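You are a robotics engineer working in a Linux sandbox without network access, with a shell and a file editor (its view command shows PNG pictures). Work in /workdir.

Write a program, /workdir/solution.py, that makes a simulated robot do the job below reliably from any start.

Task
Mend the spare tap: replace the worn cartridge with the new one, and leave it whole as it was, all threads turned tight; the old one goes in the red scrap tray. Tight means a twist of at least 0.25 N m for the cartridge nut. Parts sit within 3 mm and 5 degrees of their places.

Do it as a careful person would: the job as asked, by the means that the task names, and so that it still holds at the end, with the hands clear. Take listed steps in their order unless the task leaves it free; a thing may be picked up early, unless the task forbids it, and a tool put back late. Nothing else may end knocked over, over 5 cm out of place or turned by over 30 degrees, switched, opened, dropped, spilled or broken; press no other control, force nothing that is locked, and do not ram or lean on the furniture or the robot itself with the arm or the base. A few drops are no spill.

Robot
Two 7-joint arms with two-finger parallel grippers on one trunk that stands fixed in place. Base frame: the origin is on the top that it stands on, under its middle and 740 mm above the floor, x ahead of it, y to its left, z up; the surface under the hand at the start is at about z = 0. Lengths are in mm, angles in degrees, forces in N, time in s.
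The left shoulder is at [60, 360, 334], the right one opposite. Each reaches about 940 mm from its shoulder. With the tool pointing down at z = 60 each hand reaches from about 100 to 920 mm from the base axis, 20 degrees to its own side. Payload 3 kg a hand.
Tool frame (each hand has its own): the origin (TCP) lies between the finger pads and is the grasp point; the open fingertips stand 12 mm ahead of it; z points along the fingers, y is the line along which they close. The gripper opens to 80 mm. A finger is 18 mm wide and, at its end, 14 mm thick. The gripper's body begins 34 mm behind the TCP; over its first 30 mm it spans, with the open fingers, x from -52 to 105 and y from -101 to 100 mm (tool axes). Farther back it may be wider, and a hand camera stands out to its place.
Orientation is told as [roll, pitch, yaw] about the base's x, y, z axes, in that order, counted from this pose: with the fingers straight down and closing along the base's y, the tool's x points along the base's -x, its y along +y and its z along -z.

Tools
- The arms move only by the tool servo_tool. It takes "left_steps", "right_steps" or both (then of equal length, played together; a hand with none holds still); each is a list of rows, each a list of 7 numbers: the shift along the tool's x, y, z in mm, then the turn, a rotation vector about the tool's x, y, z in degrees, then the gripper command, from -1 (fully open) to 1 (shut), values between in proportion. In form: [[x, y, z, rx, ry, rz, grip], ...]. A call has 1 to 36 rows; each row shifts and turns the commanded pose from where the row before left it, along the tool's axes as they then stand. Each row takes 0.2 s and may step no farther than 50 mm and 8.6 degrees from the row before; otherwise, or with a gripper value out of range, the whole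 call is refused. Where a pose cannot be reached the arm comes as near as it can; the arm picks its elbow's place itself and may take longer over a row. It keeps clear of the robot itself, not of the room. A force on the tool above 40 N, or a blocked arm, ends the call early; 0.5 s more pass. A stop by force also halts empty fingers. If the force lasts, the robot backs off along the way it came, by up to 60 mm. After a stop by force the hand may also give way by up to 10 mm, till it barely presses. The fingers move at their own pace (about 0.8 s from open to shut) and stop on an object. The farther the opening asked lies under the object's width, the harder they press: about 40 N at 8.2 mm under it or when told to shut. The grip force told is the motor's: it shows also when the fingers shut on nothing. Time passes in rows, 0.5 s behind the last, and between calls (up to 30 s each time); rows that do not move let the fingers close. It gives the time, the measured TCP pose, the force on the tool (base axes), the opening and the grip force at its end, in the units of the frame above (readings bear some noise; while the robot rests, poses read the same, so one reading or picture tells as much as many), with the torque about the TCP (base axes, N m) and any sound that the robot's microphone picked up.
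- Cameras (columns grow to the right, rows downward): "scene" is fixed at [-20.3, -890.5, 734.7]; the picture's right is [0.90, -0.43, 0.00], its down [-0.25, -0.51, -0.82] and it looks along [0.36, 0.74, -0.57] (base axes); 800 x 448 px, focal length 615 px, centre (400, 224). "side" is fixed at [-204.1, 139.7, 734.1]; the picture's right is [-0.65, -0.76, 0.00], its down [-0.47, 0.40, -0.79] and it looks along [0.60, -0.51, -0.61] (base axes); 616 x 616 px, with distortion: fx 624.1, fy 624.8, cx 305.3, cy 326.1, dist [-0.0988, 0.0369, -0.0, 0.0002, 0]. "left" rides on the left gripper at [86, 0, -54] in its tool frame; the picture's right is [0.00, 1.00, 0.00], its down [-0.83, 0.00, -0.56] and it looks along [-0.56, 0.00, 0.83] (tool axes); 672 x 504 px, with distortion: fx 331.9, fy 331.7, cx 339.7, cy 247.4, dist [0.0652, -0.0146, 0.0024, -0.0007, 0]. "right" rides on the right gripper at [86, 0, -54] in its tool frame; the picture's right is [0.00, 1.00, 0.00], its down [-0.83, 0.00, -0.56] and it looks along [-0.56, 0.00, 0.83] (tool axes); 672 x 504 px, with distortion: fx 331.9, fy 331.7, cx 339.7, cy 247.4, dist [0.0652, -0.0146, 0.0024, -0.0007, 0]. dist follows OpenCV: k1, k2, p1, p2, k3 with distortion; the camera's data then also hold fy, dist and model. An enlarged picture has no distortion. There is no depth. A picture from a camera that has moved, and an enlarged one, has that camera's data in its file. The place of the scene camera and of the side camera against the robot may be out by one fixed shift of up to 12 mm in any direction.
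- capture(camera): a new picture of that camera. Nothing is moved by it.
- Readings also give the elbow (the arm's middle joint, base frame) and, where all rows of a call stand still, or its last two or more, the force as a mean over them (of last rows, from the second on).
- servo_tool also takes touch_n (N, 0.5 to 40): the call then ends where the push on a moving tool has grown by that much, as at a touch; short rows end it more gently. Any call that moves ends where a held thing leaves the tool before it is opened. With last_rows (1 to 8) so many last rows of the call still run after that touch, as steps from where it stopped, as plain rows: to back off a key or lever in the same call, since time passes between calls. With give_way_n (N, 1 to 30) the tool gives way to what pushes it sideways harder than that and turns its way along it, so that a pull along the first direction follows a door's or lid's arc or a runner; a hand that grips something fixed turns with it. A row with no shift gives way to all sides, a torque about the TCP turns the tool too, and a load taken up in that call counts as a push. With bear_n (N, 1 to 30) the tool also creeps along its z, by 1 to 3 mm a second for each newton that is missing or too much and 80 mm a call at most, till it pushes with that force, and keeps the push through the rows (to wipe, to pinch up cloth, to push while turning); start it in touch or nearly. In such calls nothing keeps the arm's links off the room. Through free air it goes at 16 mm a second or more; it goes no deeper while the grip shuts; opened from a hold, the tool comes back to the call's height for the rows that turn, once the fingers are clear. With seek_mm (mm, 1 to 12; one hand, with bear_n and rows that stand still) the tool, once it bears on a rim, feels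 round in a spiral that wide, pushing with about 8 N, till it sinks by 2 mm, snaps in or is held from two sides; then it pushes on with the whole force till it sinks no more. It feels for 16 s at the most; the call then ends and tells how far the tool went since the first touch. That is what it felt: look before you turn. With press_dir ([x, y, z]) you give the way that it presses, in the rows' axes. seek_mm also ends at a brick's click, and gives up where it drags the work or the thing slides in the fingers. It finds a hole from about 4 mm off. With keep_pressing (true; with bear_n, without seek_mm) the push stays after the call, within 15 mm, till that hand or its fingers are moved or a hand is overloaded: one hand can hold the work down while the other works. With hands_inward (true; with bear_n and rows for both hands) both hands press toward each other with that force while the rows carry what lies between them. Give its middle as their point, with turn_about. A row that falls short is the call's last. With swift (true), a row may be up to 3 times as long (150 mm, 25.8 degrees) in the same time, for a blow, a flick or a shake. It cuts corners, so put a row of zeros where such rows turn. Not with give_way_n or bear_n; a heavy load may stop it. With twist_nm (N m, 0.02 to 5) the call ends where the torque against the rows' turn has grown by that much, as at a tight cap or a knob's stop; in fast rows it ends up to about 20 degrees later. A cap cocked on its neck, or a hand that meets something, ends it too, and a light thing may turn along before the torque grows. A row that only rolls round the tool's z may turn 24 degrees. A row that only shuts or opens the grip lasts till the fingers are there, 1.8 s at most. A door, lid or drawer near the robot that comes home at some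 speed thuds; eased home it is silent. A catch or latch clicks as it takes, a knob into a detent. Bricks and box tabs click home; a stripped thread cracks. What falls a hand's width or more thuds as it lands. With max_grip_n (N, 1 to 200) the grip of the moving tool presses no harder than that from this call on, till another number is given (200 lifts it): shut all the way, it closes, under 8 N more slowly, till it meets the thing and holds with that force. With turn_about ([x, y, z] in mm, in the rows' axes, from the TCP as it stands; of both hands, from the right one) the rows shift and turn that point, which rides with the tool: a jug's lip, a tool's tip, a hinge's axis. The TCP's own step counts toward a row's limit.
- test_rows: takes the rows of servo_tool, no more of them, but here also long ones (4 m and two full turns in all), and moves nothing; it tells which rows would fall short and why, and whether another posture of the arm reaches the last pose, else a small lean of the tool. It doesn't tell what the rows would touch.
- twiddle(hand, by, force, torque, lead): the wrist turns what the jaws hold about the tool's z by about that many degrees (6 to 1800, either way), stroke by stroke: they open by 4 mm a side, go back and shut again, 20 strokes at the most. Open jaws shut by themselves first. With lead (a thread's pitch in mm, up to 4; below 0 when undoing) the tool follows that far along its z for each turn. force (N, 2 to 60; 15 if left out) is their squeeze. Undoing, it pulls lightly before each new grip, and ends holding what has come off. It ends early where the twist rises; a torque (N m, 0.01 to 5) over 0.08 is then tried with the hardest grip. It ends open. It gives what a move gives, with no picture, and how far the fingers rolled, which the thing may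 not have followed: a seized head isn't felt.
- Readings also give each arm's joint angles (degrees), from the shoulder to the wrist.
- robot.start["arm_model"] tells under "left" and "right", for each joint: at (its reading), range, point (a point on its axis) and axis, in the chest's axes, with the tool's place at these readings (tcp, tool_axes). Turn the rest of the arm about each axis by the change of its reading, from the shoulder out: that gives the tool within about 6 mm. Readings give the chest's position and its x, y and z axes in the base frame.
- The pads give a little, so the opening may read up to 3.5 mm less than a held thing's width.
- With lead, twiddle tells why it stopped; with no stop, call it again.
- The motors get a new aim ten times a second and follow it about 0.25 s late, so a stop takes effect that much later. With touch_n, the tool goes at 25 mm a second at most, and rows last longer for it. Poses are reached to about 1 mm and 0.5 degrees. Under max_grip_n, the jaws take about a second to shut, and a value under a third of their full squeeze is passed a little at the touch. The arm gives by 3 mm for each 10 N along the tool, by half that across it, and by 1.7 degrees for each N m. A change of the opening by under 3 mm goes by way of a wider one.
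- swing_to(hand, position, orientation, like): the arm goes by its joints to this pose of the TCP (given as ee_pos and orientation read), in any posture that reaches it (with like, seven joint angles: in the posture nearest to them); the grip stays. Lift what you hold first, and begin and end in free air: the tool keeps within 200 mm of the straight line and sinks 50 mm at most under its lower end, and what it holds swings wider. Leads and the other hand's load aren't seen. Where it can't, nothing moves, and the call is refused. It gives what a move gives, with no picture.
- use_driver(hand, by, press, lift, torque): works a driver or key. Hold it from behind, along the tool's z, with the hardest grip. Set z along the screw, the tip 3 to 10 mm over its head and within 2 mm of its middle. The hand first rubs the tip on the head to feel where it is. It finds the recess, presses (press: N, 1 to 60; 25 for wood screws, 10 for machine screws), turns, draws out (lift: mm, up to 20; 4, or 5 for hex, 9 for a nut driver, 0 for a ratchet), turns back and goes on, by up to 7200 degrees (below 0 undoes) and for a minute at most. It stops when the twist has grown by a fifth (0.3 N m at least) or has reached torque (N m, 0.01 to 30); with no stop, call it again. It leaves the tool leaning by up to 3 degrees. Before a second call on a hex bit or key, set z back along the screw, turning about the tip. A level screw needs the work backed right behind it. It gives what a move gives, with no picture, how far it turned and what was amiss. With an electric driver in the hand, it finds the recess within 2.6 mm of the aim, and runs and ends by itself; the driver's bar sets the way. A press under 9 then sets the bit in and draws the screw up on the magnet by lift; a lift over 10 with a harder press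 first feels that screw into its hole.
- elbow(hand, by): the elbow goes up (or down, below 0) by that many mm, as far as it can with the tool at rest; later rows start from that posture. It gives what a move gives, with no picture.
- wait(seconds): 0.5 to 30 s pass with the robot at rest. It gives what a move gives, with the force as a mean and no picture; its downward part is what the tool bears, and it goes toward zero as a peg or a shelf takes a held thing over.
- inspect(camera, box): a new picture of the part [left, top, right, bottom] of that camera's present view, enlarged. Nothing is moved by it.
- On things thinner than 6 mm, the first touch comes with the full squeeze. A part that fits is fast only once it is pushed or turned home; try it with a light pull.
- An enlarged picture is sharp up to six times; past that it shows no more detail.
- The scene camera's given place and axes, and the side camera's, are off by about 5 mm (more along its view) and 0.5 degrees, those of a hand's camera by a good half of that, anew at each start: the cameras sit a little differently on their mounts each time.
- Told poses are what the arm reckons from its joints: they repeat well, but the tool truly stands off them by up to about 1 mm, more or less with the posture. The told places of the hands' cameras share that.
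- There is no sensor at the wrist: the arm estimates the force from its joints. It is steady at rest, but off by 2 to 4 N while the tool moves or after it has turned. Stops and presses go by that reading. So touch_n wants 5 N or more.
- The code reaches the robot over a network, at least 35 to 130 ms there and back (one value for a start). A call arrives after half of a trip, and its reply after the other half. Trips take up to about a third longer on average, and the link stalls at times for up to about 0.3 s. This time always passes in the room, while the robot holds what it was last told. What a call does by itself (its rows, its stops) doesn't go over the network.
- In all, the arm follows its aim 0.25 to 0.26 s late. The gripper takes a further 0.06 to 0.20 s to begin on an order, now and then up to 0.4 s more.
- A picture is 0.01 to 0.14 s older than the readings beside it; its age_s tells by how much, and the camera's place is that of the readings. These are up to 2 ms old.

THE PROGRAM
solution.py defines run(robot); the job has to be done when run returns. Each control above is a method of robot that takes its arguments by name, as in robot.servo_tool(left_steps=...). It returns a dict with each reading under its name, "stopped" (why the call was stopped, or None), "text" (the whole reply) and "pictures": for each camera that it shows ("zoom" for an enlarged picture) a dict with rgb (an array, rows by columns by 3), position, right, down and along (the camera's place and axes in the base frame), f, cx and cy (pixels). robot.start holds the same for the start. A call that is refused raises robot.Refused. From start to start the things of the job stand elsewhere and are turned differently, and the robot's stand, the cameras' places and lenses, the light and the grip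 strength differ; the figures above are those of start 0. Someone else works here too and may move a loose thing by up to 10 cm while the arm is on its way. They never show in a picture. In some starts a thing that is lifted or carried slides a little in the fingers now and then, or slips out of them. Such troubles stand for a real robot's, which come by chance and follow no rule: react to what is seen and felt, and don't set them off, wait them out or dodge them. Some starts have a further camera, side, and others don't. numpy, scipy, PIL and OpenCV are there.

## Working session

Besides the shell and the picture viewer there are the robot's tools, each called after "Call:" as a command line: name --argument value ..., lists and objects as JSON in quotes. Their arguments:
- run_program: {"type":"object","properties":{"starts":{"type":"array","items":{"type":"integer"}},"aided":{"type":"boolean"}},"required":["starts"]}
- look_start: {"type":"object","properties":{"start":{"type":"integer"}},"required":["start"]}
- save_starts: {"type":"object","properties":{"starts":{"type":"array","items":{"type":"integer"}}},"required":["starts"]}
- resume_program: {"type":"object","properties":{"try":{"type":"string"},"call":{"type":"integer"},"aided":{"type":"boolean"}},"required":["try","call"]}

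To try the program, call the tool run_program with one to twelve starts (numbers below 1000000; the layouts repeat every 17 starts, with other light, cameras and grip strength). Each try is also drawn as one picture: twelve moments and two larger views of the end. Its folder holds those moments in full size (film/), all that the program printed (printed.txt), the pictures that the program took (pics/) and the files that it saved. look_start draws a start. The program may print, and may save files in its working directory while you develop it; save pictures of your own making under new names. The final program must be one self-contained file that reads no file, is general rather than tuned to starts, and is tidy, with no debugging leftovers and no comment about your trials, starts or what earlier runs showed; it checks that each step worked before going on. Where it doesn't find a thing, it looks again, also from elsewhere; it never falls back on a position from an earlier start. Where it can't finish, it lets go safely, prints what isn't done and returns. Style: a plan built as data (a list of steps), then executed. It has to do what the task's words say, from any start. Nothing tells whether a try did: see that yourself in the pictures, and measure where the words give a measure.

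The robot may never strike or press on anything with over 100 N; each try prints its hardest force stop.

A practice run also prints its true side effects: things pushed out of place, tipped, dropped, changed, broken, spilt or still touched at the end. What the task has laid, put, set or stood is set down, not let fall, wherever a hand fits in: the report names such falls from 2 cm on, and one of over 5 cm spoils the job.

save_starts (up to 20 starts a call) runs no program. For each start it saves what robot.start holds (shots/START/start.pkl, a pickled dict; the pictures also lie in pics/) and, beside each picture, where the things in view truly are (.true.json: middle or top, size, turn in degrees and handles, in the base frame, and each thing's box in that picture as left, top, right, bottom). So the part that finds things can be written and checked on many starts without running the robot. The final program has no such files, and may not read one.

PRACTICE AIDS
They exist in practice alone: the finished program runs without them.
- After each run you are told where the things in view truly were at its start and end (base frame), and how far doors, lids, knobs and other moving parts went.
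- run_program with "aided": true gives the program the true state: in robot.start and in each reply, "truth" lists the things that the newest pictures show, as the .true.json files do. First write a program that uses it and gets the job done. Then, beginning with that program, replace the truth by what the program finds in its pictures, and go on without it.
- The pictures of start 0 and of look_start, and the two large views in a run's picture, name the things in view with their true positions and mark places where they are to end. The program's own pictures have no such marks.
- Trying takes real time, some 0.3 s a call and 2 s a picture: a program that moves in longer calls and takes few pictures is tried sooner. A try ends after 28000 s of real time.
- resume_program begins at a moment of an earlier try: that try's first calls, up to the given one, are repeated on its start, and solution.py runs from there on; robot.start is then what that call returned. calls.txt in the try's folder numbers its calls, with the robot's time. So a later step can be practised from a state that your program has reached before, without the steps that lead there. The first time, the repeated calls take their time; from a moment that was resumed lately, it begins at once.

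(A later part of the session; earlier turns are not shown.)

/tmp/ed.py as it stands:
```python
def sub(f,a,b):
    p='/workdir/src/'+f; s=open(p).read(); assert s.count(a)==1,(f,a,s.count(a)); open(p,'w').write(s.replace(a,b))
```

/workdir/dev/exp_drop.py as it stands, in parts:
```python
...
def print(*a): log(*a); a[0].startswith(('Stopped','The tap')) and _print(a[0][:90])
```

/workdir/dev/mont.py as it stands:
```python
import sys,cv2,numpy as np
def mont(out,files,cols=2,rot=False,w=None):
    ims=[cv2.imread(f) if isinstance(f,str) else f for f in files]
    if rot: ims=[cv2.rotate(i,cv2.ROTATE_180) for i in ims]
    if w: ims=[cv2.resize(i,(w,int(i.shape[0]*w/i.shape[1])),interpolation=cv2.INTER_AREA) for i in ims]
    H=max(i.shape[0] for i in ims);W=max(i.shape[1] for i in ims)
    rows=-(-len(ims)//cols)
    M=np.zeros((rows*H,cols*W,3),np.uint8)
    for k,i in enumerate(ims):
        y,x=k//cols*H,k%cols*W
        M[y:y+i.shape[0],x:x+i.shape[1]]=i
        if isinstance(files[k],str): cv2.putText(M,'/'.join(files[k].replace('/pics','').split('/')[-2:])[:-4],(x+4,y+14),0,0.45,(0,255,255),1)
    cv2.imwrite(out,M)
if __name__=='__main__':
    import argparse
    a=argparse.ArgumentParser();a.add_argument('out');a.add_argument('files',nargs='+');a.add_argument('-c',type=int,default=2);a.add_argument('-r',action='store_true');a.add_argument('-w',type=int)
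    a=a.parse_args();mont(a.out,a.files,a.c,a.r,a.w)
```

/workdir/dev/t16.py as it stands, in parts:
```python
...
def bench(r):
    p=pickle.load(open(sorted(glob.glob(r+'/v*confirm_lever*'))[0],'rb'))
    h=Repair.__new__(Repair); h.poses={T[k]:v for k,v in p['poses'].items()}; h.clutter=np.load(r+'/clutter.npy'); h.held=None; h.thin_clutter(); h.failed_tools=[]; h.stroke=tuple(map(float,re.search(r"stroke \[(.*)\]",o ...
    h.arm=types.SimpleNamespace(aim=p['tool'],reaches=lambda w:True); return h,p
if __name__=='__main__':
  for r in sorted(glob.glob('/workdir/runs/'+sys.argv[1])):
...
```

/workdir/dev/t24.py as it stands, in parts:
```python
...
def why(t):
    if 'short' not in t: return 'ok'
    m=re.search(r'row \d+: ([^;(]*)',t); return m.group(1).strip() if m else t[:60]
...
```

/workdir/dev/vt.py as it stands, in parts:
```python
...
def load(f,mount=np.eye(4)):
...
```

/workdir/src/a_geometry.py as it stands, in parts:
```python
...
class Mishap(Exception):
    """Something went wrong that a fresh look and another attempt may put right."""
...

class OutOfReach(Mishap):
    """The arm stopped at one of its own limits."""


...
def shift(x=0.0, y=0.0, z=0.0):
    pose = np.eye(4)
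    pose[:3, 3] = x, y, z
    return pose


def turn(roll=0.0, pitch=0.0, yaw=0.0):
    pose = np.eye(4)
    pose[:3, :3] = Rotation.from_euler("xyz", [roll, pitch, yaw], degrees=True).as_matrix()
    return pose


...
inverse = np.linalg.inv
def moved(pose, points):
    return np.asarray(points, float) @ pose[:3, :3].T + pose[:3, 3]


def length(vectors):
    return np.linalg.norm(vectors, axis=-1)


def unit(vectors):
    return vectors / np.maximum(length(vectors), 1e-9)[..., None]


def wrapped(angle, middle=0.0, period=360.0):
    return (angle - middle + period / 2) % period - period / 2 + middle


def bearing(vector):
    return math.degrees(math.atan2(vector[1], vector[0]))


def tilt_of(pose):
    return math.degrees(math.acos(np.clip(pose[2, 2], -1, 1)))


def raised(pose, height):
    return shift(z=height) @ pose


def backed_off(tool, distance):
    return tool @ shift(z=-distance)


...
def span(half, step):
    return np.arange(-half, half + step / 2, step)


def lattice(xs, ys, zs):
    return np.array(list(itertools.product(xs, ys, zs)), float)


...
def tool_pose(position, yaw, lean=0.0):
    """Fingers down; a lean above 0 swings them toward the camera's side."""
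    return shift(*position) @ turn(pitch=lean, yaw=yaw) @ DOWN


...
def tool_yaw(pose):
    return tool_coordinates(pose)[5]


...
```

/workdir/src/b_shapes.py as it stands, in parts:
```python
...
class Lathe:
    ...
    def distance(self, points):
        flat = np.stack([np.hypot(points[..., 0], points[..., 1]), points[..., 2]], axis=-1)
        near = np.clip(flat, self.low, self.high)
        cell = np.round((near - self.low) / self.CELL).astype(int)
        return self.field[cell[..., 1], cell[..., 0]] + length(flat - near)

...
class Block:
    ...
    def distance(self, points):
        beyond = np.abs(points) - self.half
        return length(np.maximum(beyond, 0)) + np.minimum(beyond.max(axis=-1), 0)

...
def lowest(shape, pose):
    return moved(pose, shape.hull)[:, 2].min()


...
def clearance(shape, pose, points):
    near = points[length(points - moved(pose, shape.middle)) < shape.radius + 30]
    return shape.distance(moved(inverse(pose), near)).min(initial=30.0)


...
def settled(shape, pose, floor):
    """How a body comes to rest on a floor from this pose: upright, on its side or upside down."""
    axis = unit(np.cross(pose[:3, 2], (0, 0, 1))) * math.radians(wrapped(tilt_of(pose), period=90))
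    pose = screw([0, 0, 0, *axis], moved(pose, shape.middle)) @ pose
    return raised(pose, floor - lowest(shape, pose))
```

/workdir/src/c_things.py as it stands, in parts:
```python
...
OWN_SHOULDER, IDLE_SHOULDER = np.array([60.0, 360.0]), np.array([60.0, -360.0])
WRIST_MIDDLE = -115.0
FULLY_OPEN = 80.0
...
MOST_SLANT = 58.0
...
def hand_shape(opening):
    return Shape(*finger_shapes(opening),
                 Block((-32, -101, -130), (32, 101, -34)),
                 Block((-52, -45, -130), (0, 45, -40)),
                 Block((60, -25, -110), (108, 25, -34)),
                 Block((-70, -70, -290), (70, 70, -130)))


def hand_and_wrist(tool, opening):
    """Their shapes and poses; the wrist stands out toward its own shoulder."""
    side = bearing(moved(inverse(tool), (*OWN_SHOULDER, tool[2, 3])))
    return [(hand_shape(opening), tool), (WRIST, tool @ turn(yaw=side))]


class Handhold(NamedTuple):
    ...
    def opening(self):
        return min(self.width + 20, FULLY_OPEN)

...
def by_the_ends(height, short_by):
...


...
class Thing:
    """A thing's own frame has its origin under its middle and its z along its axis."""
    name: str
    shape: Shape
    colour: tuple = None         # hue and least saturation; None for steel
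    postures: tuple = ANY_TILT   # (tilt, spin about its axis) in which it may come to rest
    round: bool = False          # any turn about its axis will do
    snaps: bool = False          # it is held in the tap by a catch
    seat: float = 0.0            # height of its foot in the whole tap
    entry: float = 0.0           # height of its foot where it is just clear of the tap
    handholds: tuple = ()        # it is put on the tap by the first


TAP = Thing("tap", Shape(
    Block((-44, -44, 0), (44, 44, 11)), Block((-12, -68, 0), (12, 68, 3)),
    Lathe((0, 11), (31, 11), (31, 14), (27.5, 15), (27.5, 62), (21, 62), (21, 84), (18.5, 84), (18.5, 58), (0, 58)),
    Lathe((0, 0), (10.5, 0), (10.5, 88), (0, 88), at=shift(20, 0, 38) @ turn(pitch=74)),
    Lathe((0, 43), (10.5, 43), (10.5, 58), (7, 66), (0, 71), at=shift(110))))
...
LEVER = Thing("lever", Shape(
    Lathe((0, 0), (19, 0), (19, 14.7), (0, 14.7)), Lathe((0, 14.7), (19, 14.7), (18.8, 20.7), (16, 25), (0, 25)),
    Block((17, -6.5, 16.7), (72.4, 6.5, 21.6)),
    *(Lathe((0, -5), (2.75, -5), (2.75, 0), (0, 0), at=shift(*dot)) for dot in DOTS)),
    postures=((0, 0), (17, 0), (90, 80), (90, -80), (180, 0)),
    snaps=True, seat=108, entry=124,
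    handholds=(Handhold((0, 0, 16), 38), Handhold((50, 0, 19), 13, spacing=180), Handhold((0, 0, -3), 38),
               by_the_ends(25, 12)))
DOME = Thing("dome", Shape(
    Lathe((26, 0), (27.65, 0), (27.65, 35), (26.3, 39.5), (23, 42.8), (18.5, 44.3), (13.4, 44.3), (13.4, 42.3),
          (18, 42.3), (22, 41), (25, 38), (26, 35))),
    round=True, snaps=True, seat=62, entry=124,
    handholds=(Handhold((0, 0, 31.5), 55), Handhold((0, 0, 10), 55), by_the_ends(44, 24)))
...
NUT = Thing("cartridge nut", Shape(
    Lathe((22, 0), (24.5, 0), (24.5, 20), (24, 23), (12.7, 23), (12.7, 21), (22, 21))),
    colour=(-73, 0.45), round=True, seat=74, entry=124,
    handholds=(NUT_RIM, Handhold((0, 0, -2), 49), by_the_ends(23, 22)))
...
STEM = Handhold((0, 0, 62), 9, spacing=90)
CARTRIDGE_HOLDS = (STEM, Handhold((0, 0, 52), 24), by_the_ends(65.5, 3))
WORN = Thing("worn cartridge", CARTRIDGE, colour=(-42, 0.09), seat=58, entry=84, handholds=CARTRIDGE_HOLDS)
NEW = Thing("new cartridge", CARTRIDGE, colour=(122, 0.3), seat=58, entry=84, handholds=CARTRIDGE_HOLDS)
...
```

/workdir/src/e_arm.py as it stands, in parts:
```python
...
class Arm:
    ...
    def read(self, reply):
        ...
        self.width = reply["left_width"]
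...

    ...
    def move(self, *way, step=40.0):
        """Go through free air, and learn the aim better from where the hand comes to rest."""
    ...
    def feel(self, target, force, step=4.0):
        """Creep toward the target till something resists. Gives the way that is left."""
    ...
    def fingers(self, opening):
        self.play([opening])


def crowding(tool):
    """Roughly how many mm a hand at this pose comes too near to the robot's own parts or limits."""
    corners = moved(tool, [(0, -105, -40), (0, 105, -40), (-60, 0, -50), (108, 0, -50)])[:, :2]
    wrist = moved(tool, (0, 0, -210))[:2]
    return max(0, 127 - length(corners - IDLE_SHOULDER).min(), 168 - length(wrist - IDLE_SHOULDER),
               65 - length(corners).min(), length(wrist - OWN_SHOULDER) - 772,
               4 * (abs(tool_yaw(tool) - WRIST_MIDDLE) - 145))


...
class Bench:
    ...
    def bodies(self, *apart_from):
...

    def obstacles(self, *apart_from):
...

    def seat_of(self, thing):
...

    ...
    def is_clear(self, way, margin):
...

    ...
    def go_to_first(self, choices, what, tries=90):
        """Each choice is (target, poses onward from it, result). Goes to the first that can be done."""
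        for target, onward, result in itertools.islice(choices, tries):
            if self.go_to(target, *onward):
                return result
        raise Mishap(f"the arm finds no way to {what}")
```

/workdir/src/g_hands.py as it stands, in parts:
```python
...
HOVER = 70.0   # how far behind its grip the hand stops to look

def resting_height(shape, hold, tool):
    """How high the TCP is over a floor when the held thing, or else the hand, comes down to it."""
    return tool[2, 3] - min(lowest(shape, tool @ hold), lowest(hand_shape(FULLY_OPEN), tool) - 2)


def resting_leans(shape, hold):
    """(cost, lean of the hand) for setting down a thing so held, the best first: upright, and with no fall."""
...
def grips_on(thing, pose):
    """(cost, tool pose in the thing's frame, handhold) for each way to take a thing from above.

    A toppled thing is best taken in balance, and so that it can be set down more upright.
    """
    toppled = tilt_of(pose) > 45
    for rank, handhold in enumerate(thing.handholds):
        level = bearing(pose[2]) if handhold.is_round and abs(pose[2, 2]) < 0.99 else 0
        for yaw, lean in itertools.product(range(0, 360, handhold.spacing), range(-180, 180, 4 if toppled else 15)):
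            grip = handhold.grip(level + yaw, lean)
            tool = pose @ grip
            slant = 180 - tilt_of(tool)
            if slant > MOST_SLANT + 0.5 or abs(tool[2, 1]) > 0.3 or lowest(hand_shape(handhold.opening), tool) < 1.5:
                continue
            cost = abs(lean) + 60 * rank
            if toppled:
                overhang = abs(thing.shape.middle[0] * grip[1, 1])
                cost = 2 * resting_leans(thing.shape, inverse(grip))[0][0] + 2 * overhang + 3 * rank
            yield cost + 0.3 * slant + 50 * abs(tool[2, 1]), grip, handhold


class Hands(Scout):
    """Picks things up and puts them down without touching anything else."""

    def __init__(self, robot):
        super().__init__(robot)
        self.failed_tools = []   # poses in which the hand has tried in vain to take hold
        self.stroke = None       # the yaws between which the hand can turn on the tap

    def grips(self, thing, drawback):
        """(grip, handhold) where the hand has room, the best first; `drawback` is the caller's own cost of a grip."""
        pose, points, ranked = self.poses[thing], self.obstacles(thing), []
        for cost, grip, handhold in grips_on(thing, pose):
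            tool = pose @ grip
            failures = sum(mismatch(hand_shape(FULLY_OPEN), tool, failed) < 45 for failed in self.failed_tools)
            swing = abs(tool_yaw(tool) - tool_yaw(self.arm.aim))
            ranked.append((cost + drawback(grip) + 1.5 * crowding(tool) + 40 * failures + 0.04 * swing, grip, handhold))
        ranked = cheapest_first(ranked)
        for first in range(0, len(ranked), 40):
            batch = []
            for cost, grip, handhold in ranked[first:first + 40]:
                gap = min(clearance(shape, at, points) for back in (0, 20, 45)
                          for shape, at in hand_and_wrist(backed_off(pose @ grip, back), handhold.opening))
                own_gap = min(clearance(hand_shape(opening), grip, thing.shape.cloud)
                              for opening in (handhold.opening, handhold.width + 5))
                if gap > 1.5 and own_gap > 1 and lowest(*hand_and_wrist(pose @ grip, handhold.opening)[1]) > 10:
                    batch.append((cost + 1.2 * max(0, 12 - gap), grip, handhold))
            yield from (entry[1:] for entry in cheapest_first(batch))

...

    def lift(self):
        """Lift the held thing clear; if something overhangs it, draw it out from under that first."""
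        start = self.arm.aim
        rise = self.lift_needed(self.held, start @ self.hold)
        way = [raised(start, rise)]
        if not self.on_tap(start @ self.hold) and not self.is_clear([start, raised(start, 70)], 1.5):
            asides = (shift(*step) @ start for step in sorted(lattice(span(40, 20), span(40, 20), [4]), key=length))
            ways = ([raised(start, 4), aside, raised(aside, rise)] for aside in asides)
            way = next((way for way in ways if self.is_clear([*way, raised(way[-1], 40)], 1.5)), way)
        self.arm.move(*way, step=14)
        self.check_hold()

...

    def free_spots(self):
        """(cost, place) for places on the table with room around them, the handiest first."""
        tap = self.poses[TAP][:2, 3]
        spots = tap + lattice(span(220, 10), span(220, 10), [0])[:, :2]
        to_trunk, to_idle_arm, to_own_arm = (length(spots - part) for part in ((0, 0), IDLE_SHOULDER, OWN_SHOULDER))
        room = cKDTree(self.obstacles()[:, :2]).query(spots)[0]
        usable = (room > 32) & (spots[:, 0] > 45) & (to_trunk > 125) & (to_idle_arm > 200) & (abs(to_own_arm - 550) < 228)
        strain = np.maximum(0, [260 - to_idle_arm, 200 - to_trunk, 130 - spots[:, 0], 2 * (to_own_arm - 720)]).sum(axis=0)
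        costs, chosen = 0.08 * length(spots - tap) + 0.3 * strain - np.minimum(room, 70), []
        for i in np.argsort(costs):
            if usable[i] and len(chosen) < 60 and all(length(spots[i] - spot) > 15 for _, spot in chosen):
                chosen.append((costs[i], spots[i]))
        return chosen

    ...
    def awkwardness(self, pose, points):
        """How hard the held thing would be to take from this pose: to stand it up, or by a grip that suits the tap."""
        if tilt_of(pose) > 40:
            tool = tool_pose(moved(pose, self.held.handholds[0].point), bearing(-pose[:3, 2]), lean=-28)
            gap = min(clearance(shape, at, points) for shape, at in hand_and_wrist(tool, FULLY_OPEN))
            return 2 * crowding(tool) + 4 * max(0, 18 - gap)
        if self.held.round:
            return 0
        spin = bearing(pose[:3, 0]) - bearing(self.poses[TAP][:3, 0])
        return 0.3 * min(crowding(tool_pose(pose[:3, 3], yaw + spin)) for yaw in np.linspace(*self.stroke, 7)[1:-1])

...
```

View /workdir/dev/reach.png

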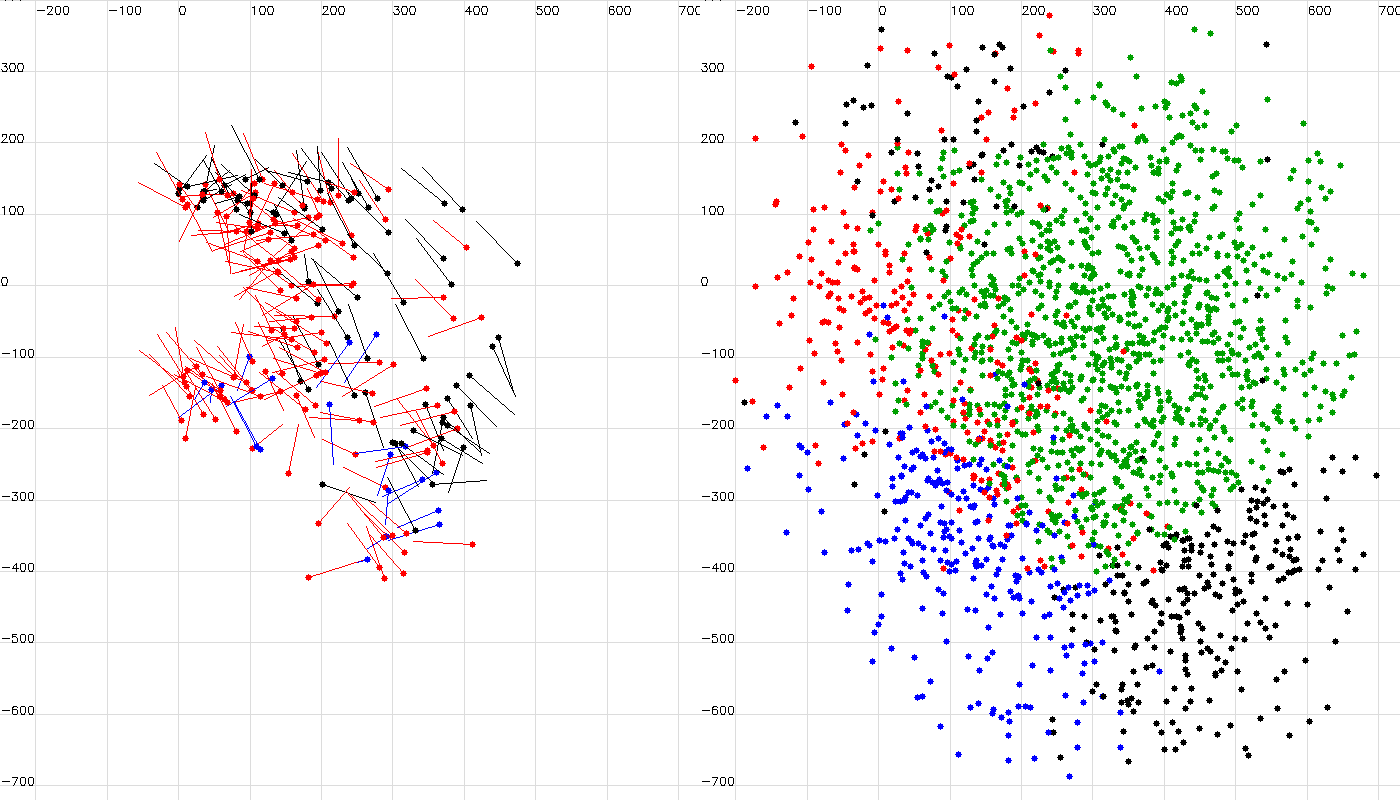

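```bash
cd /workdir; cat > dev/t25.py <<'E'
__name__='x'; exec(open('/workdir/dev/t24.py').read())
from scipy.optimize import differential_evolution
T=np.array([d[0] for d in D]); ok=np.array([why(d[4])=='ok' for d in D]); lean=np.abs([d[2] for d in D])
cr=np.array([crowding(t) for t in T])
P=lambda b:T[:,:3,3]-b*T[:,:3,2]
zone=(T[:,1,3]<30)&(T[:,0,3]>60)
def score(c,m=zone): return 'accept %d of which ok %.2f; rejected ok %d'%(((c<10)&m).sum(),ok[(c<10)&m].mean(),(ok&(c>=10)&m).sum())
print(score(cr),'|',score(cr,zone&(lean>40)))
def model(p):
    W=P(p[0])
    return np.max([cr,p[1]-length(W[:,:2]-(0,p[3])),p[2]-length(W[:,:2]-IDLE_SHOULDER),p[4]-length(W[:,:2]-OWN_SHOULDER)],axis=0)
r=differential_evolution(lambda p:np.sum(((model(p)<10)!=ok)*zone*np.where(lean<15,3,1)),[(100,600),(0,300),(0,300),(-1,1),(0,400)],seed=1,maxiter=150,tol=0)
print(r.x.round(),score(model(r.x)),'|',score(model(r.x),zone&(lean>40)))
def model2(p):
    W=P(p[0]); return np.max([cr,p[1]-W[:,0],p[2]-length(W[:,:2]-OWN_SHOULDER)],axis=0)
r=differential_evolution(lambda p:np.sum(((model2(p)<10)!=ok)*zone*np.where(lean<15,3,1)),[(100,900),(-200,300),(0,400)],seed=1,maxiter=150,tol=0)
print(r.x.round(),score(model2(r.x)),'|',score(model2(r.x),zone&(lean>40)))
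# success by lean direction
az=np.array([bearing(-t[:3,2]) for t in T])
for lo,hi in((20,40),(40,58)):
  for x0,x1 in((100,200),(200,300),(300,420)):
    print(lo,x0,' '.join('%4d:%2d/%2d'%(a,ok[m].sum(),m.sum()) for a in range(-180,180,45) for m in [(abs(wrapped(az-a))<22.5)&(lean>lo)&(lean<=hi)&zone&(cr<10)&(T[:,0,3]>x0)&(T[:,0,3]<x1)]))
E
python3 dev/t25.py
```

```text
accept 870 of which ok 0.86; rejected ok 180 | accept 455 of which ok 0.77; rejected ok 77
[198. 122. 201.  -1. 289.] accept 780 of which ok 0.93; rejected ok 200 | accept 389 of which ok 0.88; rejected ok 86
[521. -69. 140.] accept 803 of which ok 0.91; rejected ok 194 | accept 391 of which ok 0.86; rejected ok 90
20 100 -180: 2/ 4 -135: 1/ 2  -90: 9/ 9  -45:14/16    0:10/10   45: 8/ 9   90: 1/ 2  135: 9/12
20 200 -180: 3/ 3 -135: 4/ 4  -90: 9/11  -45:10/10    0:14/14   45:10/10   90: 6/ 6  135:12/13
20 300 -180:18/18 -135:12/14  -90: 2/ 2  -45:14/14    0:17/17   45:17/17   90:12/12  135:18/18
40 100 -180: 1/ 9 -135: 1/ 5  -90: 5/ 5  -45: 9/ 9    0:12/13   45:15/16   90: 6/ 8  135: 3/18
40 200 -180: 4/12 -135: 4/ 6  -90: 2/ 4  -45: 4/ 5    0:25/26   45:21/21   90: 8/10  135:13/24
40 300 -180:19/29 -135: 7/ 9  -90: 8/12  -45:11/20    0:18/19   45:24/24   90:29/29  135:26/36
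```

```bash
cd /workdir; nproc; cat dev/t22.py | head -40; cat dev/ed.py
```

```text
2
import sys; sys.path.insert(0,'/workdir/dev')
from t16 import *
for t,att in ((LEVER,(180,0)),(LEVER,(90,80)),(DOME,(180,0)),(DOME,(90,0)),(NUT,(180,0)),(NEW,(90,37))):
  for yaw in (0,100,200):
    h,p=bench('/workdir/runs/024_start18'); h.poses[t]=settled(t.shape,shift(330,-300)@turn(pitch=att[0],yaw=yaw)@turn(yaw=att[1]),0); out=[]
    for k in range(4):
        t0=time.time(); h.held=None; P=h.poses[t]
        r=next(h.grips(t,lambda g:0),None)
        if r is None: out.append('NOGRIP'); break
        g,h.handhold=r; h.poses.pop(t); h.held,h.hold=t,inverse(g); h.arm.aim=P@g; t1=time.time()
        tool=next(h.resting_tools(h.free_spots(),0.),None)
        if tool is None: out.append('NOREST'); break
        Q=tool@h.hold
        out.append('| z%d pick %s put %s tilt %d fall %d (%.0f+%.0fs)'%(h.handhold.point[2],tool_coordinates(P@g)[2:],tool_coordinates(tool)[[0,1,2,4,5]],tilt_of(Q),lowest(t.shape,Q),t1-t0,time.time()-t1))
        Q=settled(t.shape,Q,0)
        if t is LEVER and abs(tilt_of(Q)-90)<1:
            out.append('handle %d'%np.degrees(np.arcsin(Q[2,0])))
            Q=min((settled(t.shape,Q@turn(yaw=s),0) for s in range(-60,60,2)),key=lambda R:moved(R,(9,0,15))[2])
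        h.poses[t]=Q
        if tilt_of(Q)<1: break
    print(t.name[:9],att,yaw,*out,flush=True)
def sub(f,a,b):
    p='/workdir/src/'+f; s=open(p).read(); assert s.count(a)==1,(f,a,s.count(a)); open(p,'w').write(s.replace(a,b))
```

```bash
cd /workdir; cp -r src src_025; cat dev/t16.py; python3 - <<'E'
exec(open('/workdir/dev/ed.py').read())
sub('e_arm.py',"""    return max(0, 127 - length(corners - IDLE_SHOULDER).min(), 168 - length(wrist - IDLE_SHOULDER),
               65 - length(corners).min(), length(wrist - OWN_SHOULDER) - 772,
               4 * (abs(tool_yaw(tool) - WRIST_MIDDLE) - 145))""",
"""    return max(0, 127 - length(corners - IDLE_SHOULDER).min(), 168 - length(wrist - IDLE_SHOULDER),
               65 - length(corners).min(), 122 - length(wrist), abs(length(wrist - OWN_SHOULDER) - 530) - 242,
               4 * (abs(tool_yaw(tool) - WRIST_MIDDLE) - 145))""")
E
cat > dev/t26.py <<'E'
import sys; sys.path.insert(0,'/workdir/dev')
from t16 import *
rng=np.random.default_rng(1)
RUNS=sorted(glob.glob('/workdir/runs/024*'))
def sample(h,t,att):
    tap=h.poses[TAP][:2,3]
    while 1:
        P=settled(t.shape,shift(*tap+rng.uniform(-170,170,2))@turn(pitch=att[0],yaw=rng.uniform(0,360))@turn(yaw=att[1]),0)
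        pts=moved(P,t.shape.cloud); m=moved(P,t.shape.middle)
        gap=min(s.distance(moved(inverse(A),pts)).min() for s,A in h.bodies())
        if 0<gap<15 and clearance(t.shape,P,h.clutter)>3 and length(m[:2]-IDLE_SHOULDER)>140 and m[1]>tap[1]-200: return P
def cases(n):
    for t,att in ((LEVER,(0,0)),(LEVER,(180,0)),(LEVER,(90,80)),(DOME,(0,0)),(DOME,(90,0)),(NUT,(0,0)),(NUT,(180,0)),(NEW,(90,37))):
        L=[]
        for k in range(n):
            h,p=bench(RUNS[k%len(RUNS)])
            for u in (LEVER,DOME,NUT,WORN):
                h.poses[u]=h.seat_of(u)
            for u in (LEVER,DOME,NUT,WORN,NEW):
                h.poses.pop(u,None)
                if u is t: break
            h.poses[t]=sample(h,t,att); h.held=None; L.append(h)
        yield t,att,L
def grip_for(h,t):
    P=h.poses[t]
    for g,hh in h.grips(t,lambda g:0):
        T=P@g; H=backed_off(T,HOVER)
        if crowding(T)<10 and h.is_clear([raised(H,45),H],3): return g,hh
if __name__=='__main__':
  for t,att,L in cases(int(sys.argv[1])):
    t0=time.time(); R=[grip_for(h,t) for h in L]
    print(t.name,att,'no grip %d/%d'%(sum(r is None for r in R),len(L)),''.join('-' if r is None else str(t.handholds.index(r[1])) for r in R),'%.0fs'%(time.time()-t0),[(moved(h.poses[t],t.shape.middle)-h.poses[TAP][:3,3])[:2].round().astype(int).tolist() for h,r in zip(L,R) if r is None],flush=True)
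E
timeout 570 python3 dev/t26.py 24
```

```text
import glob,pickle,sys,types,time
src=''.join(open(f).read() for f in sorted(glob.glob('/workdir/src/[a-h]_*.py')))
exec(compile(src,'src','exec'))
np.set_printoptions(precision=0,suppress=True,linewidth=180)
T={t.name:t for t in (TAP,TRAY,LEVER,DOME,NUT,WORN,NEW)}
def bench(r):
    p=pickle.load(open(sorted(glob.glob(r+'/v*confirm_lever*'))[0],'rb'))
    h=Repair.__new__(Repair); h.poses={T[k]:v for k,v in p['poses'].items()}; h.clutter=np.load(r+'/clutter.npy'); h.held=None; h.thin_clutter(); h.failed_tools=[]; h.stroke=tuple(map(float,re.search(r"stroke \[(.*)\]",open(r+"/log.txt").read()+"stroke [-250 -30]")[1].split()))
    h.arm=types.SimpleNamespace(aim=p['tool'],reaches=lambda w:True); return h,p
if __name__=='__main__':
  for r in sorted(glob.glob('/workdir/runs/'+sys.argv[1])):
    h,p=bench(r); out=[]; t0=time.time()
    for t in (LEVER,DOME,NUT,WORN):
        P=h.poses.pop(t); h.held=t; h.handhold=t.handholds[0]; h.hold=inverse(tool_pose(moved(P,h.handhold.point),tool_yaw(p['tool'])))@P
        sp,fl=(h.free_spots(),0.) if t is not WORN else ([(0,h.poses[TRAY][:2,3])],4.)
        t1=time.time(); tool=next(h.resting_tools(sp,fl),None)
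        if tool is None: out.append(t.name+' NONE'); break
        out.append('%s gap %d %.0fs'%(tool_coordinates(tool)[[0,1,4,5]]-(0,0,0,tool_yaw(p['tool'])),clearance(hand_shape(h.handhold.opening),tool,h.obstacles()),time.time()-t1)); h.poses[t]=tool@h.hold
    else:
      h.held=None
      for t in (NEW,NUT,DOME,LEVER):
        g,h.handhold=next(h.grips(t,lambda g:0),None); out.append('l%d/%d'%(180-tilt_of(g)+.1,h.handhold.width))
        P=h.poses.pop(t); h.held,h.hold=t,inverse(g); out.append('' if next(h.resting_tools(h.free_spots(),0.),None) is not None else 'NOREST'); h.held=None; h.poses[t]=h.seat_of(t)
    print(r[-2:],*out,flush=True)
lever (0, 0) no grip 14/24 -0010---0-----1-00--00-- 29s [[86, -39], [52, 64], [25, 89], [14, -78], [16, 62], [-40, -45], [101, 63], [73, -7], [72, 88], [19, -69], [60, -69], [157, -7], [44, -67], [50, 32]]
lever (180, 0) no grip 8/24 222-2---222222222-2-22-- 107s [[61, -62], [70, 21], [-152, 29], [-87, 60], [-63, 52], [84, -21], [96, 9], [85, 21]]
lever (90, 80) no grip 15/24 2-3-----2---23-23---32-- 53s [[-83, 110], [99, -44], [84, -43], [110, 63], [132, -33], [126, 0], [43, 102], [62, 154], [109, 10], [112, -4], [-65, 22], [27, 101], [36, 102], [46, -67], [126, 37]]
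dome (0, 0) no grip 7/24 0-000-000-000--00-00000- 31s [[125, -32], [106, -48], [150, -14], [74, -28], [82, 30], [19, -98], [122, 65]]
dome (90, 0) no grip 5/24 0-0212200--1121122-1220- 51s [[108, -33], [19, -98], [119, 47], [81, 33], [74, -43]]
cartridge nut (0, 0) no grip 7/24 000-0--00-00-0000-00000- 25s [[-67, -75], [111, 62], [72, 47], [162, 162], [38, 75], [106, 55], [-77, 31]]
cartridge nut (180, 0) no grip 5/24 1-11-111111-11111-11111- 87s [[70, 20], [78, 33], [-85, 60], [74, 29], [123, 77]]
new cartridge (90, 37) no grip 15/24 --2---1--122---2---1-12- 25s [[-43, -79], [42, 73], [-80, 17], [-79, 14], [-63, 20], [-12, -86], [102, 10], [183, 5], [84, 101], [25, 83], [32, -68], [-63, 63], [36, -62], [82, 1], [42, -71]]
```

```bash
cd /workdir; python3 - <<'E'
exec(open('/workdir/dev/ed.py').read())
sub('a_geometry.py','''class OutOfReach(Mishap):
    """The arm stopped at one of its own limits."""
''','''class OutOfReach(Mishap):
    """The hand cannot get to where it is needed."""
''')
sub('e_arm.py','''        raise Mishap(f"the arm finds no way to {what}")''','''        raise OutOfReach(f"the arm finds no way to {what}")''')
sub('g_hands.py','''    def free_spots(self):
        """(cost, place) for places on the table with room around them, the handiest first."""
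        tap = self.poses[TAP][:2, 3]
        spots = tap + lattice(span(220, 10), span(220, 10), [0])[:, :2]
        to_trunk, to_idle_arm, to_own_arm = (length(spots - part) for part in ((0, 0), IDLE_SHOULDER, OWN_SHOULDER))
        room = cKDTree(self.obstacles()[:, :2]).query(spots)[0]
        usable = (room > 32) & (spots[:, 0] > 45) & (to_trunk > 125) & (to_idle_arm > 200) & (abs(to_own_arm - 550) < 228)
        strain = np.maximum(0, [260 - to_idle_arm, 200 - to_trunk, 130 - spots[:, 0], 2 * (to_own_arm - 720)]).sum(axis=0)
        costs, chosen = 0.08 * length(spots - tap) + 0.3 * strain - np.minimum(room, 70), []
        for i in np.argsort(costs):
''','''    def rate_spots(self, spots, points):
        """The cost of having a thing at each of these spots among the points, and whether it can be set down there."""
        to_trunk, to_idle_arm, to_own_arm = (length(spots - part) for part in ((0, 0), IDLE_SHOULDER, OWN_SHOULDER))
        room = cKDTree(points[:, :2]).query(spots)[0]
        usable = (room > 32) & (spots[:, 0] > 45) & (to_trunk > 125) & (to_idle_arm > 200) & (abs(to_own_arm - 550) < 228)
        strain = np.maximum(0, [260 - to_idle_arm, 200 - to_trunk, 130 - spots[:, 0], 2 * (to_own_arm - 720)]).sum(axis=0)
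        return 0.08 * length(spots - self.poses[TAP][:2, 3]) + 0.3 * strain - np.minimum(room, 70), usable

    def free_spots(self):
        """(cost, place) for places on the table with room around them, the handiest first."""
        spots = (self.poses[TAP][:3, 3] + lattice(span(220, 10), span(220, 10), [0]))[:, :2]
        (costs, usable), chosen = self.rate_spots(spots, self.obstacles()), []
        for i in np.argsort(costs):
''')
sub('g_hands.py','''    def lift(self):
''','''    def pushes(self, thing):
        """(start, way, opening) for the strokes by which a finger can push a thing toward more room, the best first."""
        shape, pose, points = thing.shape, self.poses[thing], self.obstacles(thing)
        centre, own_points = moved(pose, shape.middle * (0.3, 0, 1)), moved(pose, shape.cloud)
        points = points[length(points - centre) < 380]
        least_gap = min(clearance(shape, pose, points), 2) - 2
        ways = np.array([moved(turn(yaw=angle), (far, 0, 0)) for angle in range(0, 360, 15) for far in (30, 60, 90)])
        for way in ways[np.argsort(self.rate_spots((centre + ways)[:, :2], points)[0])]:
            if any(clearance(shape, shift(*share * way) @ pose, points) < least_gap for share in np.linspace(0, 1, 8)):
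                continue
            for height, lean, opening, yaw in itertools.product((4, 14, 28), (0, 25, -25, 50, -50), (FULLY_OPEN, 0), (90, -90, 0, 180)):
                if height > own_points[:, 2].max() - 7:
                    break
                hand, tool = hand_shape(opening), tool_pose((0, 0, 0), bearing(way) + yaw, lean)
                tool = shift(*(centre - moved(tool, (0, 0.59 * opening, 3)))[:2], height - lowest(hand, tool)) @ tool
                start = next(start for start in (shift(*-back * unit(way)) @ tool for back in itertools.count(24, 4))
                             if all(clearance(hand, backed_off(start, back), own_points) > 3 for back in (0, 20)))
                tools = [backed_off(shift(*share * way) @ start, back) for share in (0, 1, 0.5) for back in (0, 35)]
                if all(crowding(tool) < 10 and hand_gap(tool, opening, points) > 1.5 for tool in tools):
                    yield start, way, opening

    def push_out(self, thing):
        """Push a thing that is too hemmed in to be gripped toward more room."""
        arm = self.arm
        choices = ((backed_off(start, HOVER), [start, shift(*way) @ start], (start, way, opening))
                   for start, way, opening in self.pushes(thing))
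        start, way, opening = self.go_to_first(choices, "it")
        arm.fingers(opening)
        if arm.feel(start, force=9) > 3:
            raise Mishap("the fingers met something on the way to it")
        left = arm.feel(shift(*way) @ start, force=9)
        self.poses[thing] = shift(*way - left * unit(way)) @ self.poses[thing]
        arm.move(shift(*-4 * unit(way)) @ arm.aim)
        raise Mishap("it was hemmed in, and has been pushed out")

    def lift(self):
''')
sub('g_hands.py','''                gap = min(clearance(shape, at, points) for back in (0, 20, 45)
                          for shape, at in hand_and_wrist(backed_off(pose @ grip, back), handhold.opening))
''','''                gap = min(hand_gap(backed_off(pose @ grip, back), handhold.opening, points) for back in (0, 20, 45))
''')
sub('g_hands.py','''                if gap > 1.5 and own_gap > 1 and lowest(*hand_and_wrist(pose @ grip, handhold.opening)[1]) > 10:''','''                if gap > 1.5 and own_gap > 1:''')
sub('g_hands.py','''            gap = min(clearance(shape, at, points) for shape, at in hand_and_wrist(tool, FULLY_OPEN))
            return 2 * crowding(tool) + 4 * max(0, 18 - gap)''','''            return 2 * crowding(tool) + 4 * max(0, 18 - hand_gap(tool, FULLY_OPEN, points))''')
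sub('g_hands.py','''def resting_height(shape''','''def hand_gap(tool, opening, points):
    """How near the hand and the wrist come to the points, or the wrist to the table."""
    hand, wrist = hand_and_wrist(tool, opening)
    return min(clearance(*hand, points), clearance(*wrist, points), lowest(*wrist) - 8)


def resting_height(shape''')
E
cat > dev/t27.py <<'E'
import sys; sys.path.insert(0,'/workdir/dev')
from t26 import *
for i,(t,att,L) in enumerate(cases(int(sys.argv[1]))):
    if i%2!=int(sys.argv[2]): continue
    t0=time.time(); out=''; bad=[]
    for h in L:
        p0=(moved(h.poses[t],t.shape.middle)-h.poses[TAP][:3,3])[:2].round().astype(int).tolist()
        for k in range(5):
            if grip_for(h,t): out+=str(k); break
            r=next((r for r in h.pushes(t) if h.is_clear([raised(backed_off(r[0],HOVER),45),backed_off(r[0],HOVER)],3)),None)
            if r is None: out+='-' if k==0 else '='; bad.append(p0); break
            h.poses[t]=shift(*r[1]-5*unit(r[1]))@h.poses[t]
        else: out+='x'; bad.append(p0)
    print(t.name,att,out,'%.0fs'%(time.time()-t0),bad,flush=True)
E
export OMP_NUM_THREADS=1 OPENBLAS_NUM_THREADS=1; (timeout 560 python3 dev/t27.py 16 0 > /tmp/a.txt 2>&1 &); timeout 560 python3 dev/t27.py 16 1; sleep 5; cat /tmp/a.txt
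```

```text
lever (180, 0) 000-0-00-0010000 106s [[-83, -25], [56, -49], [97, 7]]
dome (0, 0) 0200000=00010300 184s [[-26, -101]]
cartridge nut (0, 0) 0010==00000-00== 198s [[74, -28], [82, 30], [19, -98], [78, 19], [-81, 8]]
lever (0, 0) 40000=1=021=-x0- 317s [[52, 64], [14, -78], [101, 63], [73, -7], [72, 88], [19, -69]]
lever (90, 80) 101-0110010x120x 155s [[-68, -48], [115, 81], [73, -54]]
```

```bash
cd /workdir; cat > dev/t28.py <<'E'
import sys; sys.path.insert(0,'/workdir/dev')
from t26 import *
from mont import mont
ims=[]
def pic(h,t,P0s,txt):
    im=np.full((400,400,3),255,np.uint8); tap=h.poses[TAP][:2,3]
    px=lambda p:(int(p[0]-tap[0]+170),int(200-(p[1]-tap[1])))
    O=h.obstacles(t); O=O[np.argsort(O[:,2])]
    col=cv2.applyColorMap(np.clip(O[:,2]*2,0,255).astype(np.uint8),cv2.COLORMAP_JET)[:,0]
    for p,c in zip(O,col): cv2.circle(im,px(p),1,c.tolist(),-1)
    for k,P in enumerate(P0s):
        for p in moved(P,t.shape.cloud): cv2.circle(im,px(p),0,[(0,0,0),(255,0,255),(0,150,0),(0,150,255),(150,150,150),(0,0,0)][k],-1)
    cv2.circle(im,px(IDLE_SHOULDER),100,0); cv2.circle(im,px((0,0)),50,0); cv2.circle(im,px(OWN_SHOULDER),780,0)
    cv2.putText(im,txt,(4,20),0,.6,0,2); return im
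want=[int(a) for a in sys.argv[2:]]
for i,(t,att,L) in enumerate(cases(16)):
    if i not in want: continue
    for n,h in enumerate(L):
        Ps=[h.poses[t]]; res='x'
        for k in range(3):
            if grip_for(h,t): res=None; break
            r=next((r for r in h.pushes(t) if h.is_clear([raised(backed_off(r[0],HOVER),45),backed_off(r[0],HOVER)],3)),None)
            if r is None: res='-'; break
            h.poses[t]=shift(*r[1]-5*unit(r[1]))@h.poses[t]; Ps.append(h.poses[t])
        if res: ims.append(pic(h,t,Ps,'%d.%d %s'%(i,n,res)))
        if ims: pickle.dump(ims,open(sys.argv[1],'wb'))
E
export OMP_NUM_THREADS=1 OPENBLAS_NUM_THREADS=1; (timeout 500 python3 dev/t28.py /tmp/i1.pkl 0 > /tmp/a.txt 2>&1 &); timeout 500 python3 dev/t28.py /tmp/i2.pkl 1 5; sleep 20; python3 -c "
import pickle,sys,cv2,numpy as np
I=pickle.load(open('/tmp/i1.pkl','rb'))+pickle.load(open('/tmp/i2.pkl','rb')); I=I[:15]
I+=[I[0]*0]*(-len(I)%5)
cv2.imwrite('dev/push.png',np.vstack([np.hstack(I[i:i+5]) for i in range(0,len(I),5)]))"
```

```text
(no output)
```

View /workdir/dev/push.png

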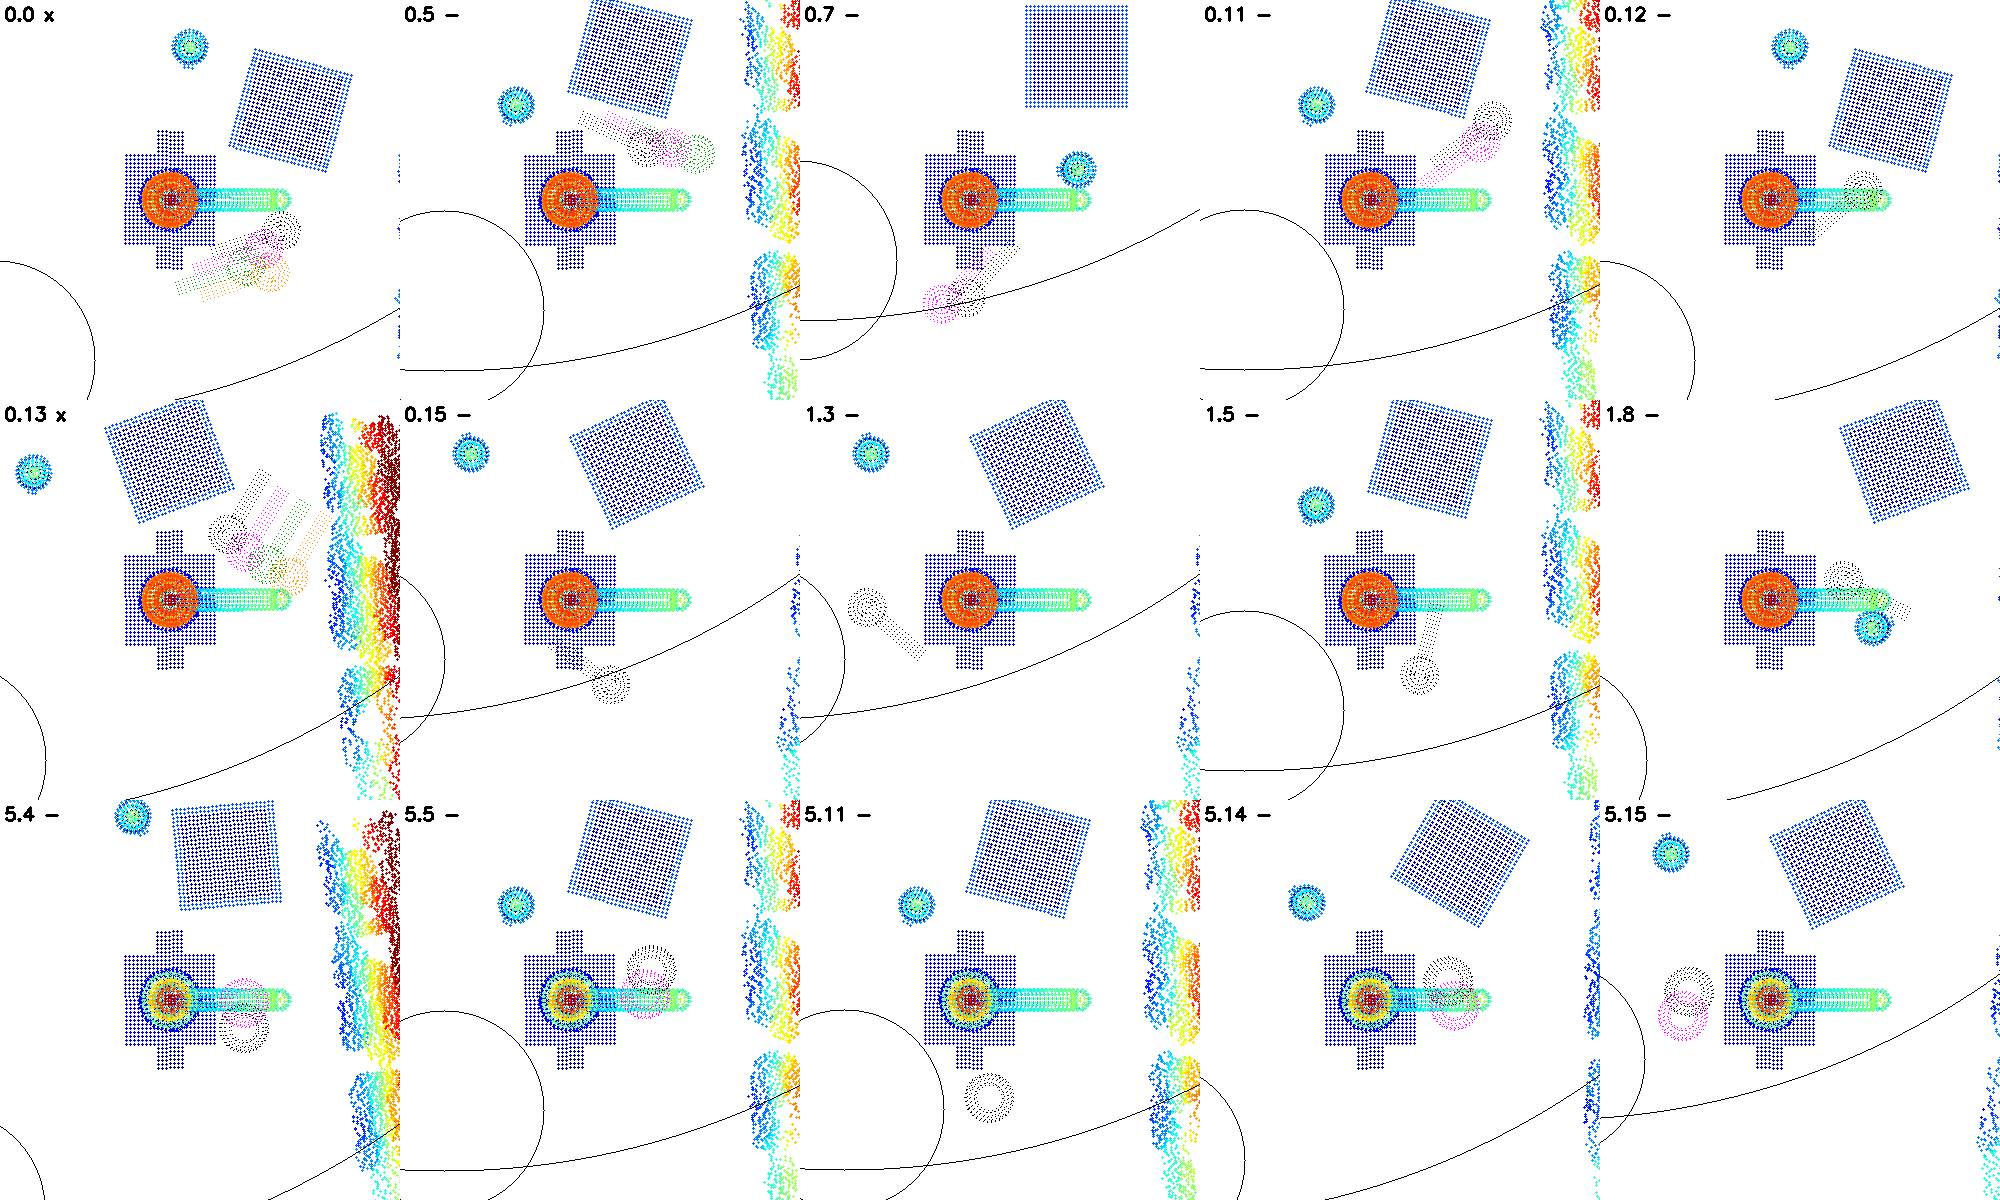

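```bash
cd /workdir; python3 - <<'E'
exec(open('/workdir/dev/ed.py').read())
s=open('/workdir/src/g_hands.py').read()
a=s.index('    toppled = tilt_of(pose) > 45'); b=s.index('class Hands(Scout)')
s=s[:a]+'''    toppled, top = tilt_of(pose) > 45, moved(pose, thing.shape.hull)[:, 2].max()
    for rank, handhold in enumerate(thing.handholds):
        level = bearing(pose[2]) if handhold.is_round and abs(pose[2, 2]) < 0.99 else 0
        for yaw, lean in itertools.product(range(0, 360, handhold.spacing), range(-180, 180, 4 if toppled else 15)):
            grip = handhold.grip(level + yaw, lean)
            tool = pose @ grip
            slant = 180 - tilt_of(tool)
            if slant > MOST_SLANT + 0.5 or abs(tool[2, 1]) > 0.3:
                continue
            cost = abs(lean) + 60 * rank
            if toppled:
                overhang = length(np.cross(thing.centre - handhold.point, grip[:3, 1]))
                cost = 2 * resting_leans(thing.shape, inverse(grip))[0][0] + overhang + 3 * rank
            for rise in (0, 7):
                if 1.5 < lowest(hand_shape(handhold.opening), tool) + rise < top - 7:
                    yield cost + 0.3 * slant + 50 * abs(tool[2, 1]) + 4 * rise, inverse(pose) @ raised(tool, rise), handhold


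'''+s[b:]
open('/workdir/src/g_hands.py','w').write(s)
sub('c_things.py','''    handholds: tuple = ()        # it is put on the tap by the first
''','''    handholds: tuple = ()        # it is put on the tap by the first

    @property
    def centre(self):
        """About where its weight is."""
        return self.shape.middle * (0.3, 0, 1)
''')
sub('c_things.py','min(self.width + 20, FULLY_OPEN)','min(self.width + 16, FULLY_OPEN)')
sub('c_things.py','''Handhold((0, 0, -3), 38),
               by_the_ends(25, 12)))''','''Handhold((0, 0, -3), 38),
               by_the_ends(25, 12), Handhold((50, 0, 19), 5, spacing=180, endwise=True)))''')
sub('c_things.py','Handhold((0, 0, 52), 24), by_the_ends','Handhold((0, 0, 52), 24), Handhold((0, 0, 30), 35), by_the_ends')
sub('g_hands.py','moved(pose, shape.middle * (0.3, 0, 1)), moved','moved(pose, thing.centre), moved')
sub('g_hands.py','''        ways = np.array([moved(turn(yaw=angle), (far, 0, 0)) for angle in range(0, 360, 15) for far in (30, 60, 90)])
        for way in ways[np.argsort(self.rate_spots((centre + ways)[:, :2], points)[0])]:
''','''        ways = np.array([moved(turn(yaw=angle), (far, 0, 0)) for angle in range(0, 360, 15) for far in (0, 30, 60, 90)])
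        for way in itertools.takewhile(np.any, ways[np.argsort(self.rate_spots((centre + ways)[:, :2], points)[0])]):
''')
E
export OMP_NUM_THREADS=1 OPENBLAS_NUM_THREADS=1; (timeout 560 python3 dev/t27.py 16 0 > /tmp/a.txt 2>&1 &); timeout 560 python3 dev/t27.py 16 1; sleep 5; cat /tmp/a.txt
```

```text
lever (180, 0) 000-0-00-0010000 118s [[-83, -25], [56, -49], [97, 7]]
dome (0, 0) 0-00000=00000-00 106s [[86, -48], [-26, -101], [86, -42]]
cartridge nut (0, 0) 0000--00000-00-= 94s [[74, -28], [82, 30], [19, -98], [78, 19], [-81, 8]]
new cartridge (90, 37) 2=1=10110=1=0000 136s [[107, -11], [-56, -75], [-15, -106], [94, 43]]
lever (0, 0) =0000-1=021=-00- 179s [[86, -39], [52, 64], [14, -78], [101, 63], [73, -7], [19, -69]]
lever (90, 80) 101-0110000=110- 145s [[-68, -48], [115, 81], [73, -54]]
dome (90, 0) 000-0000000-0000 119s [[-2, -89], [84, -42]]
```

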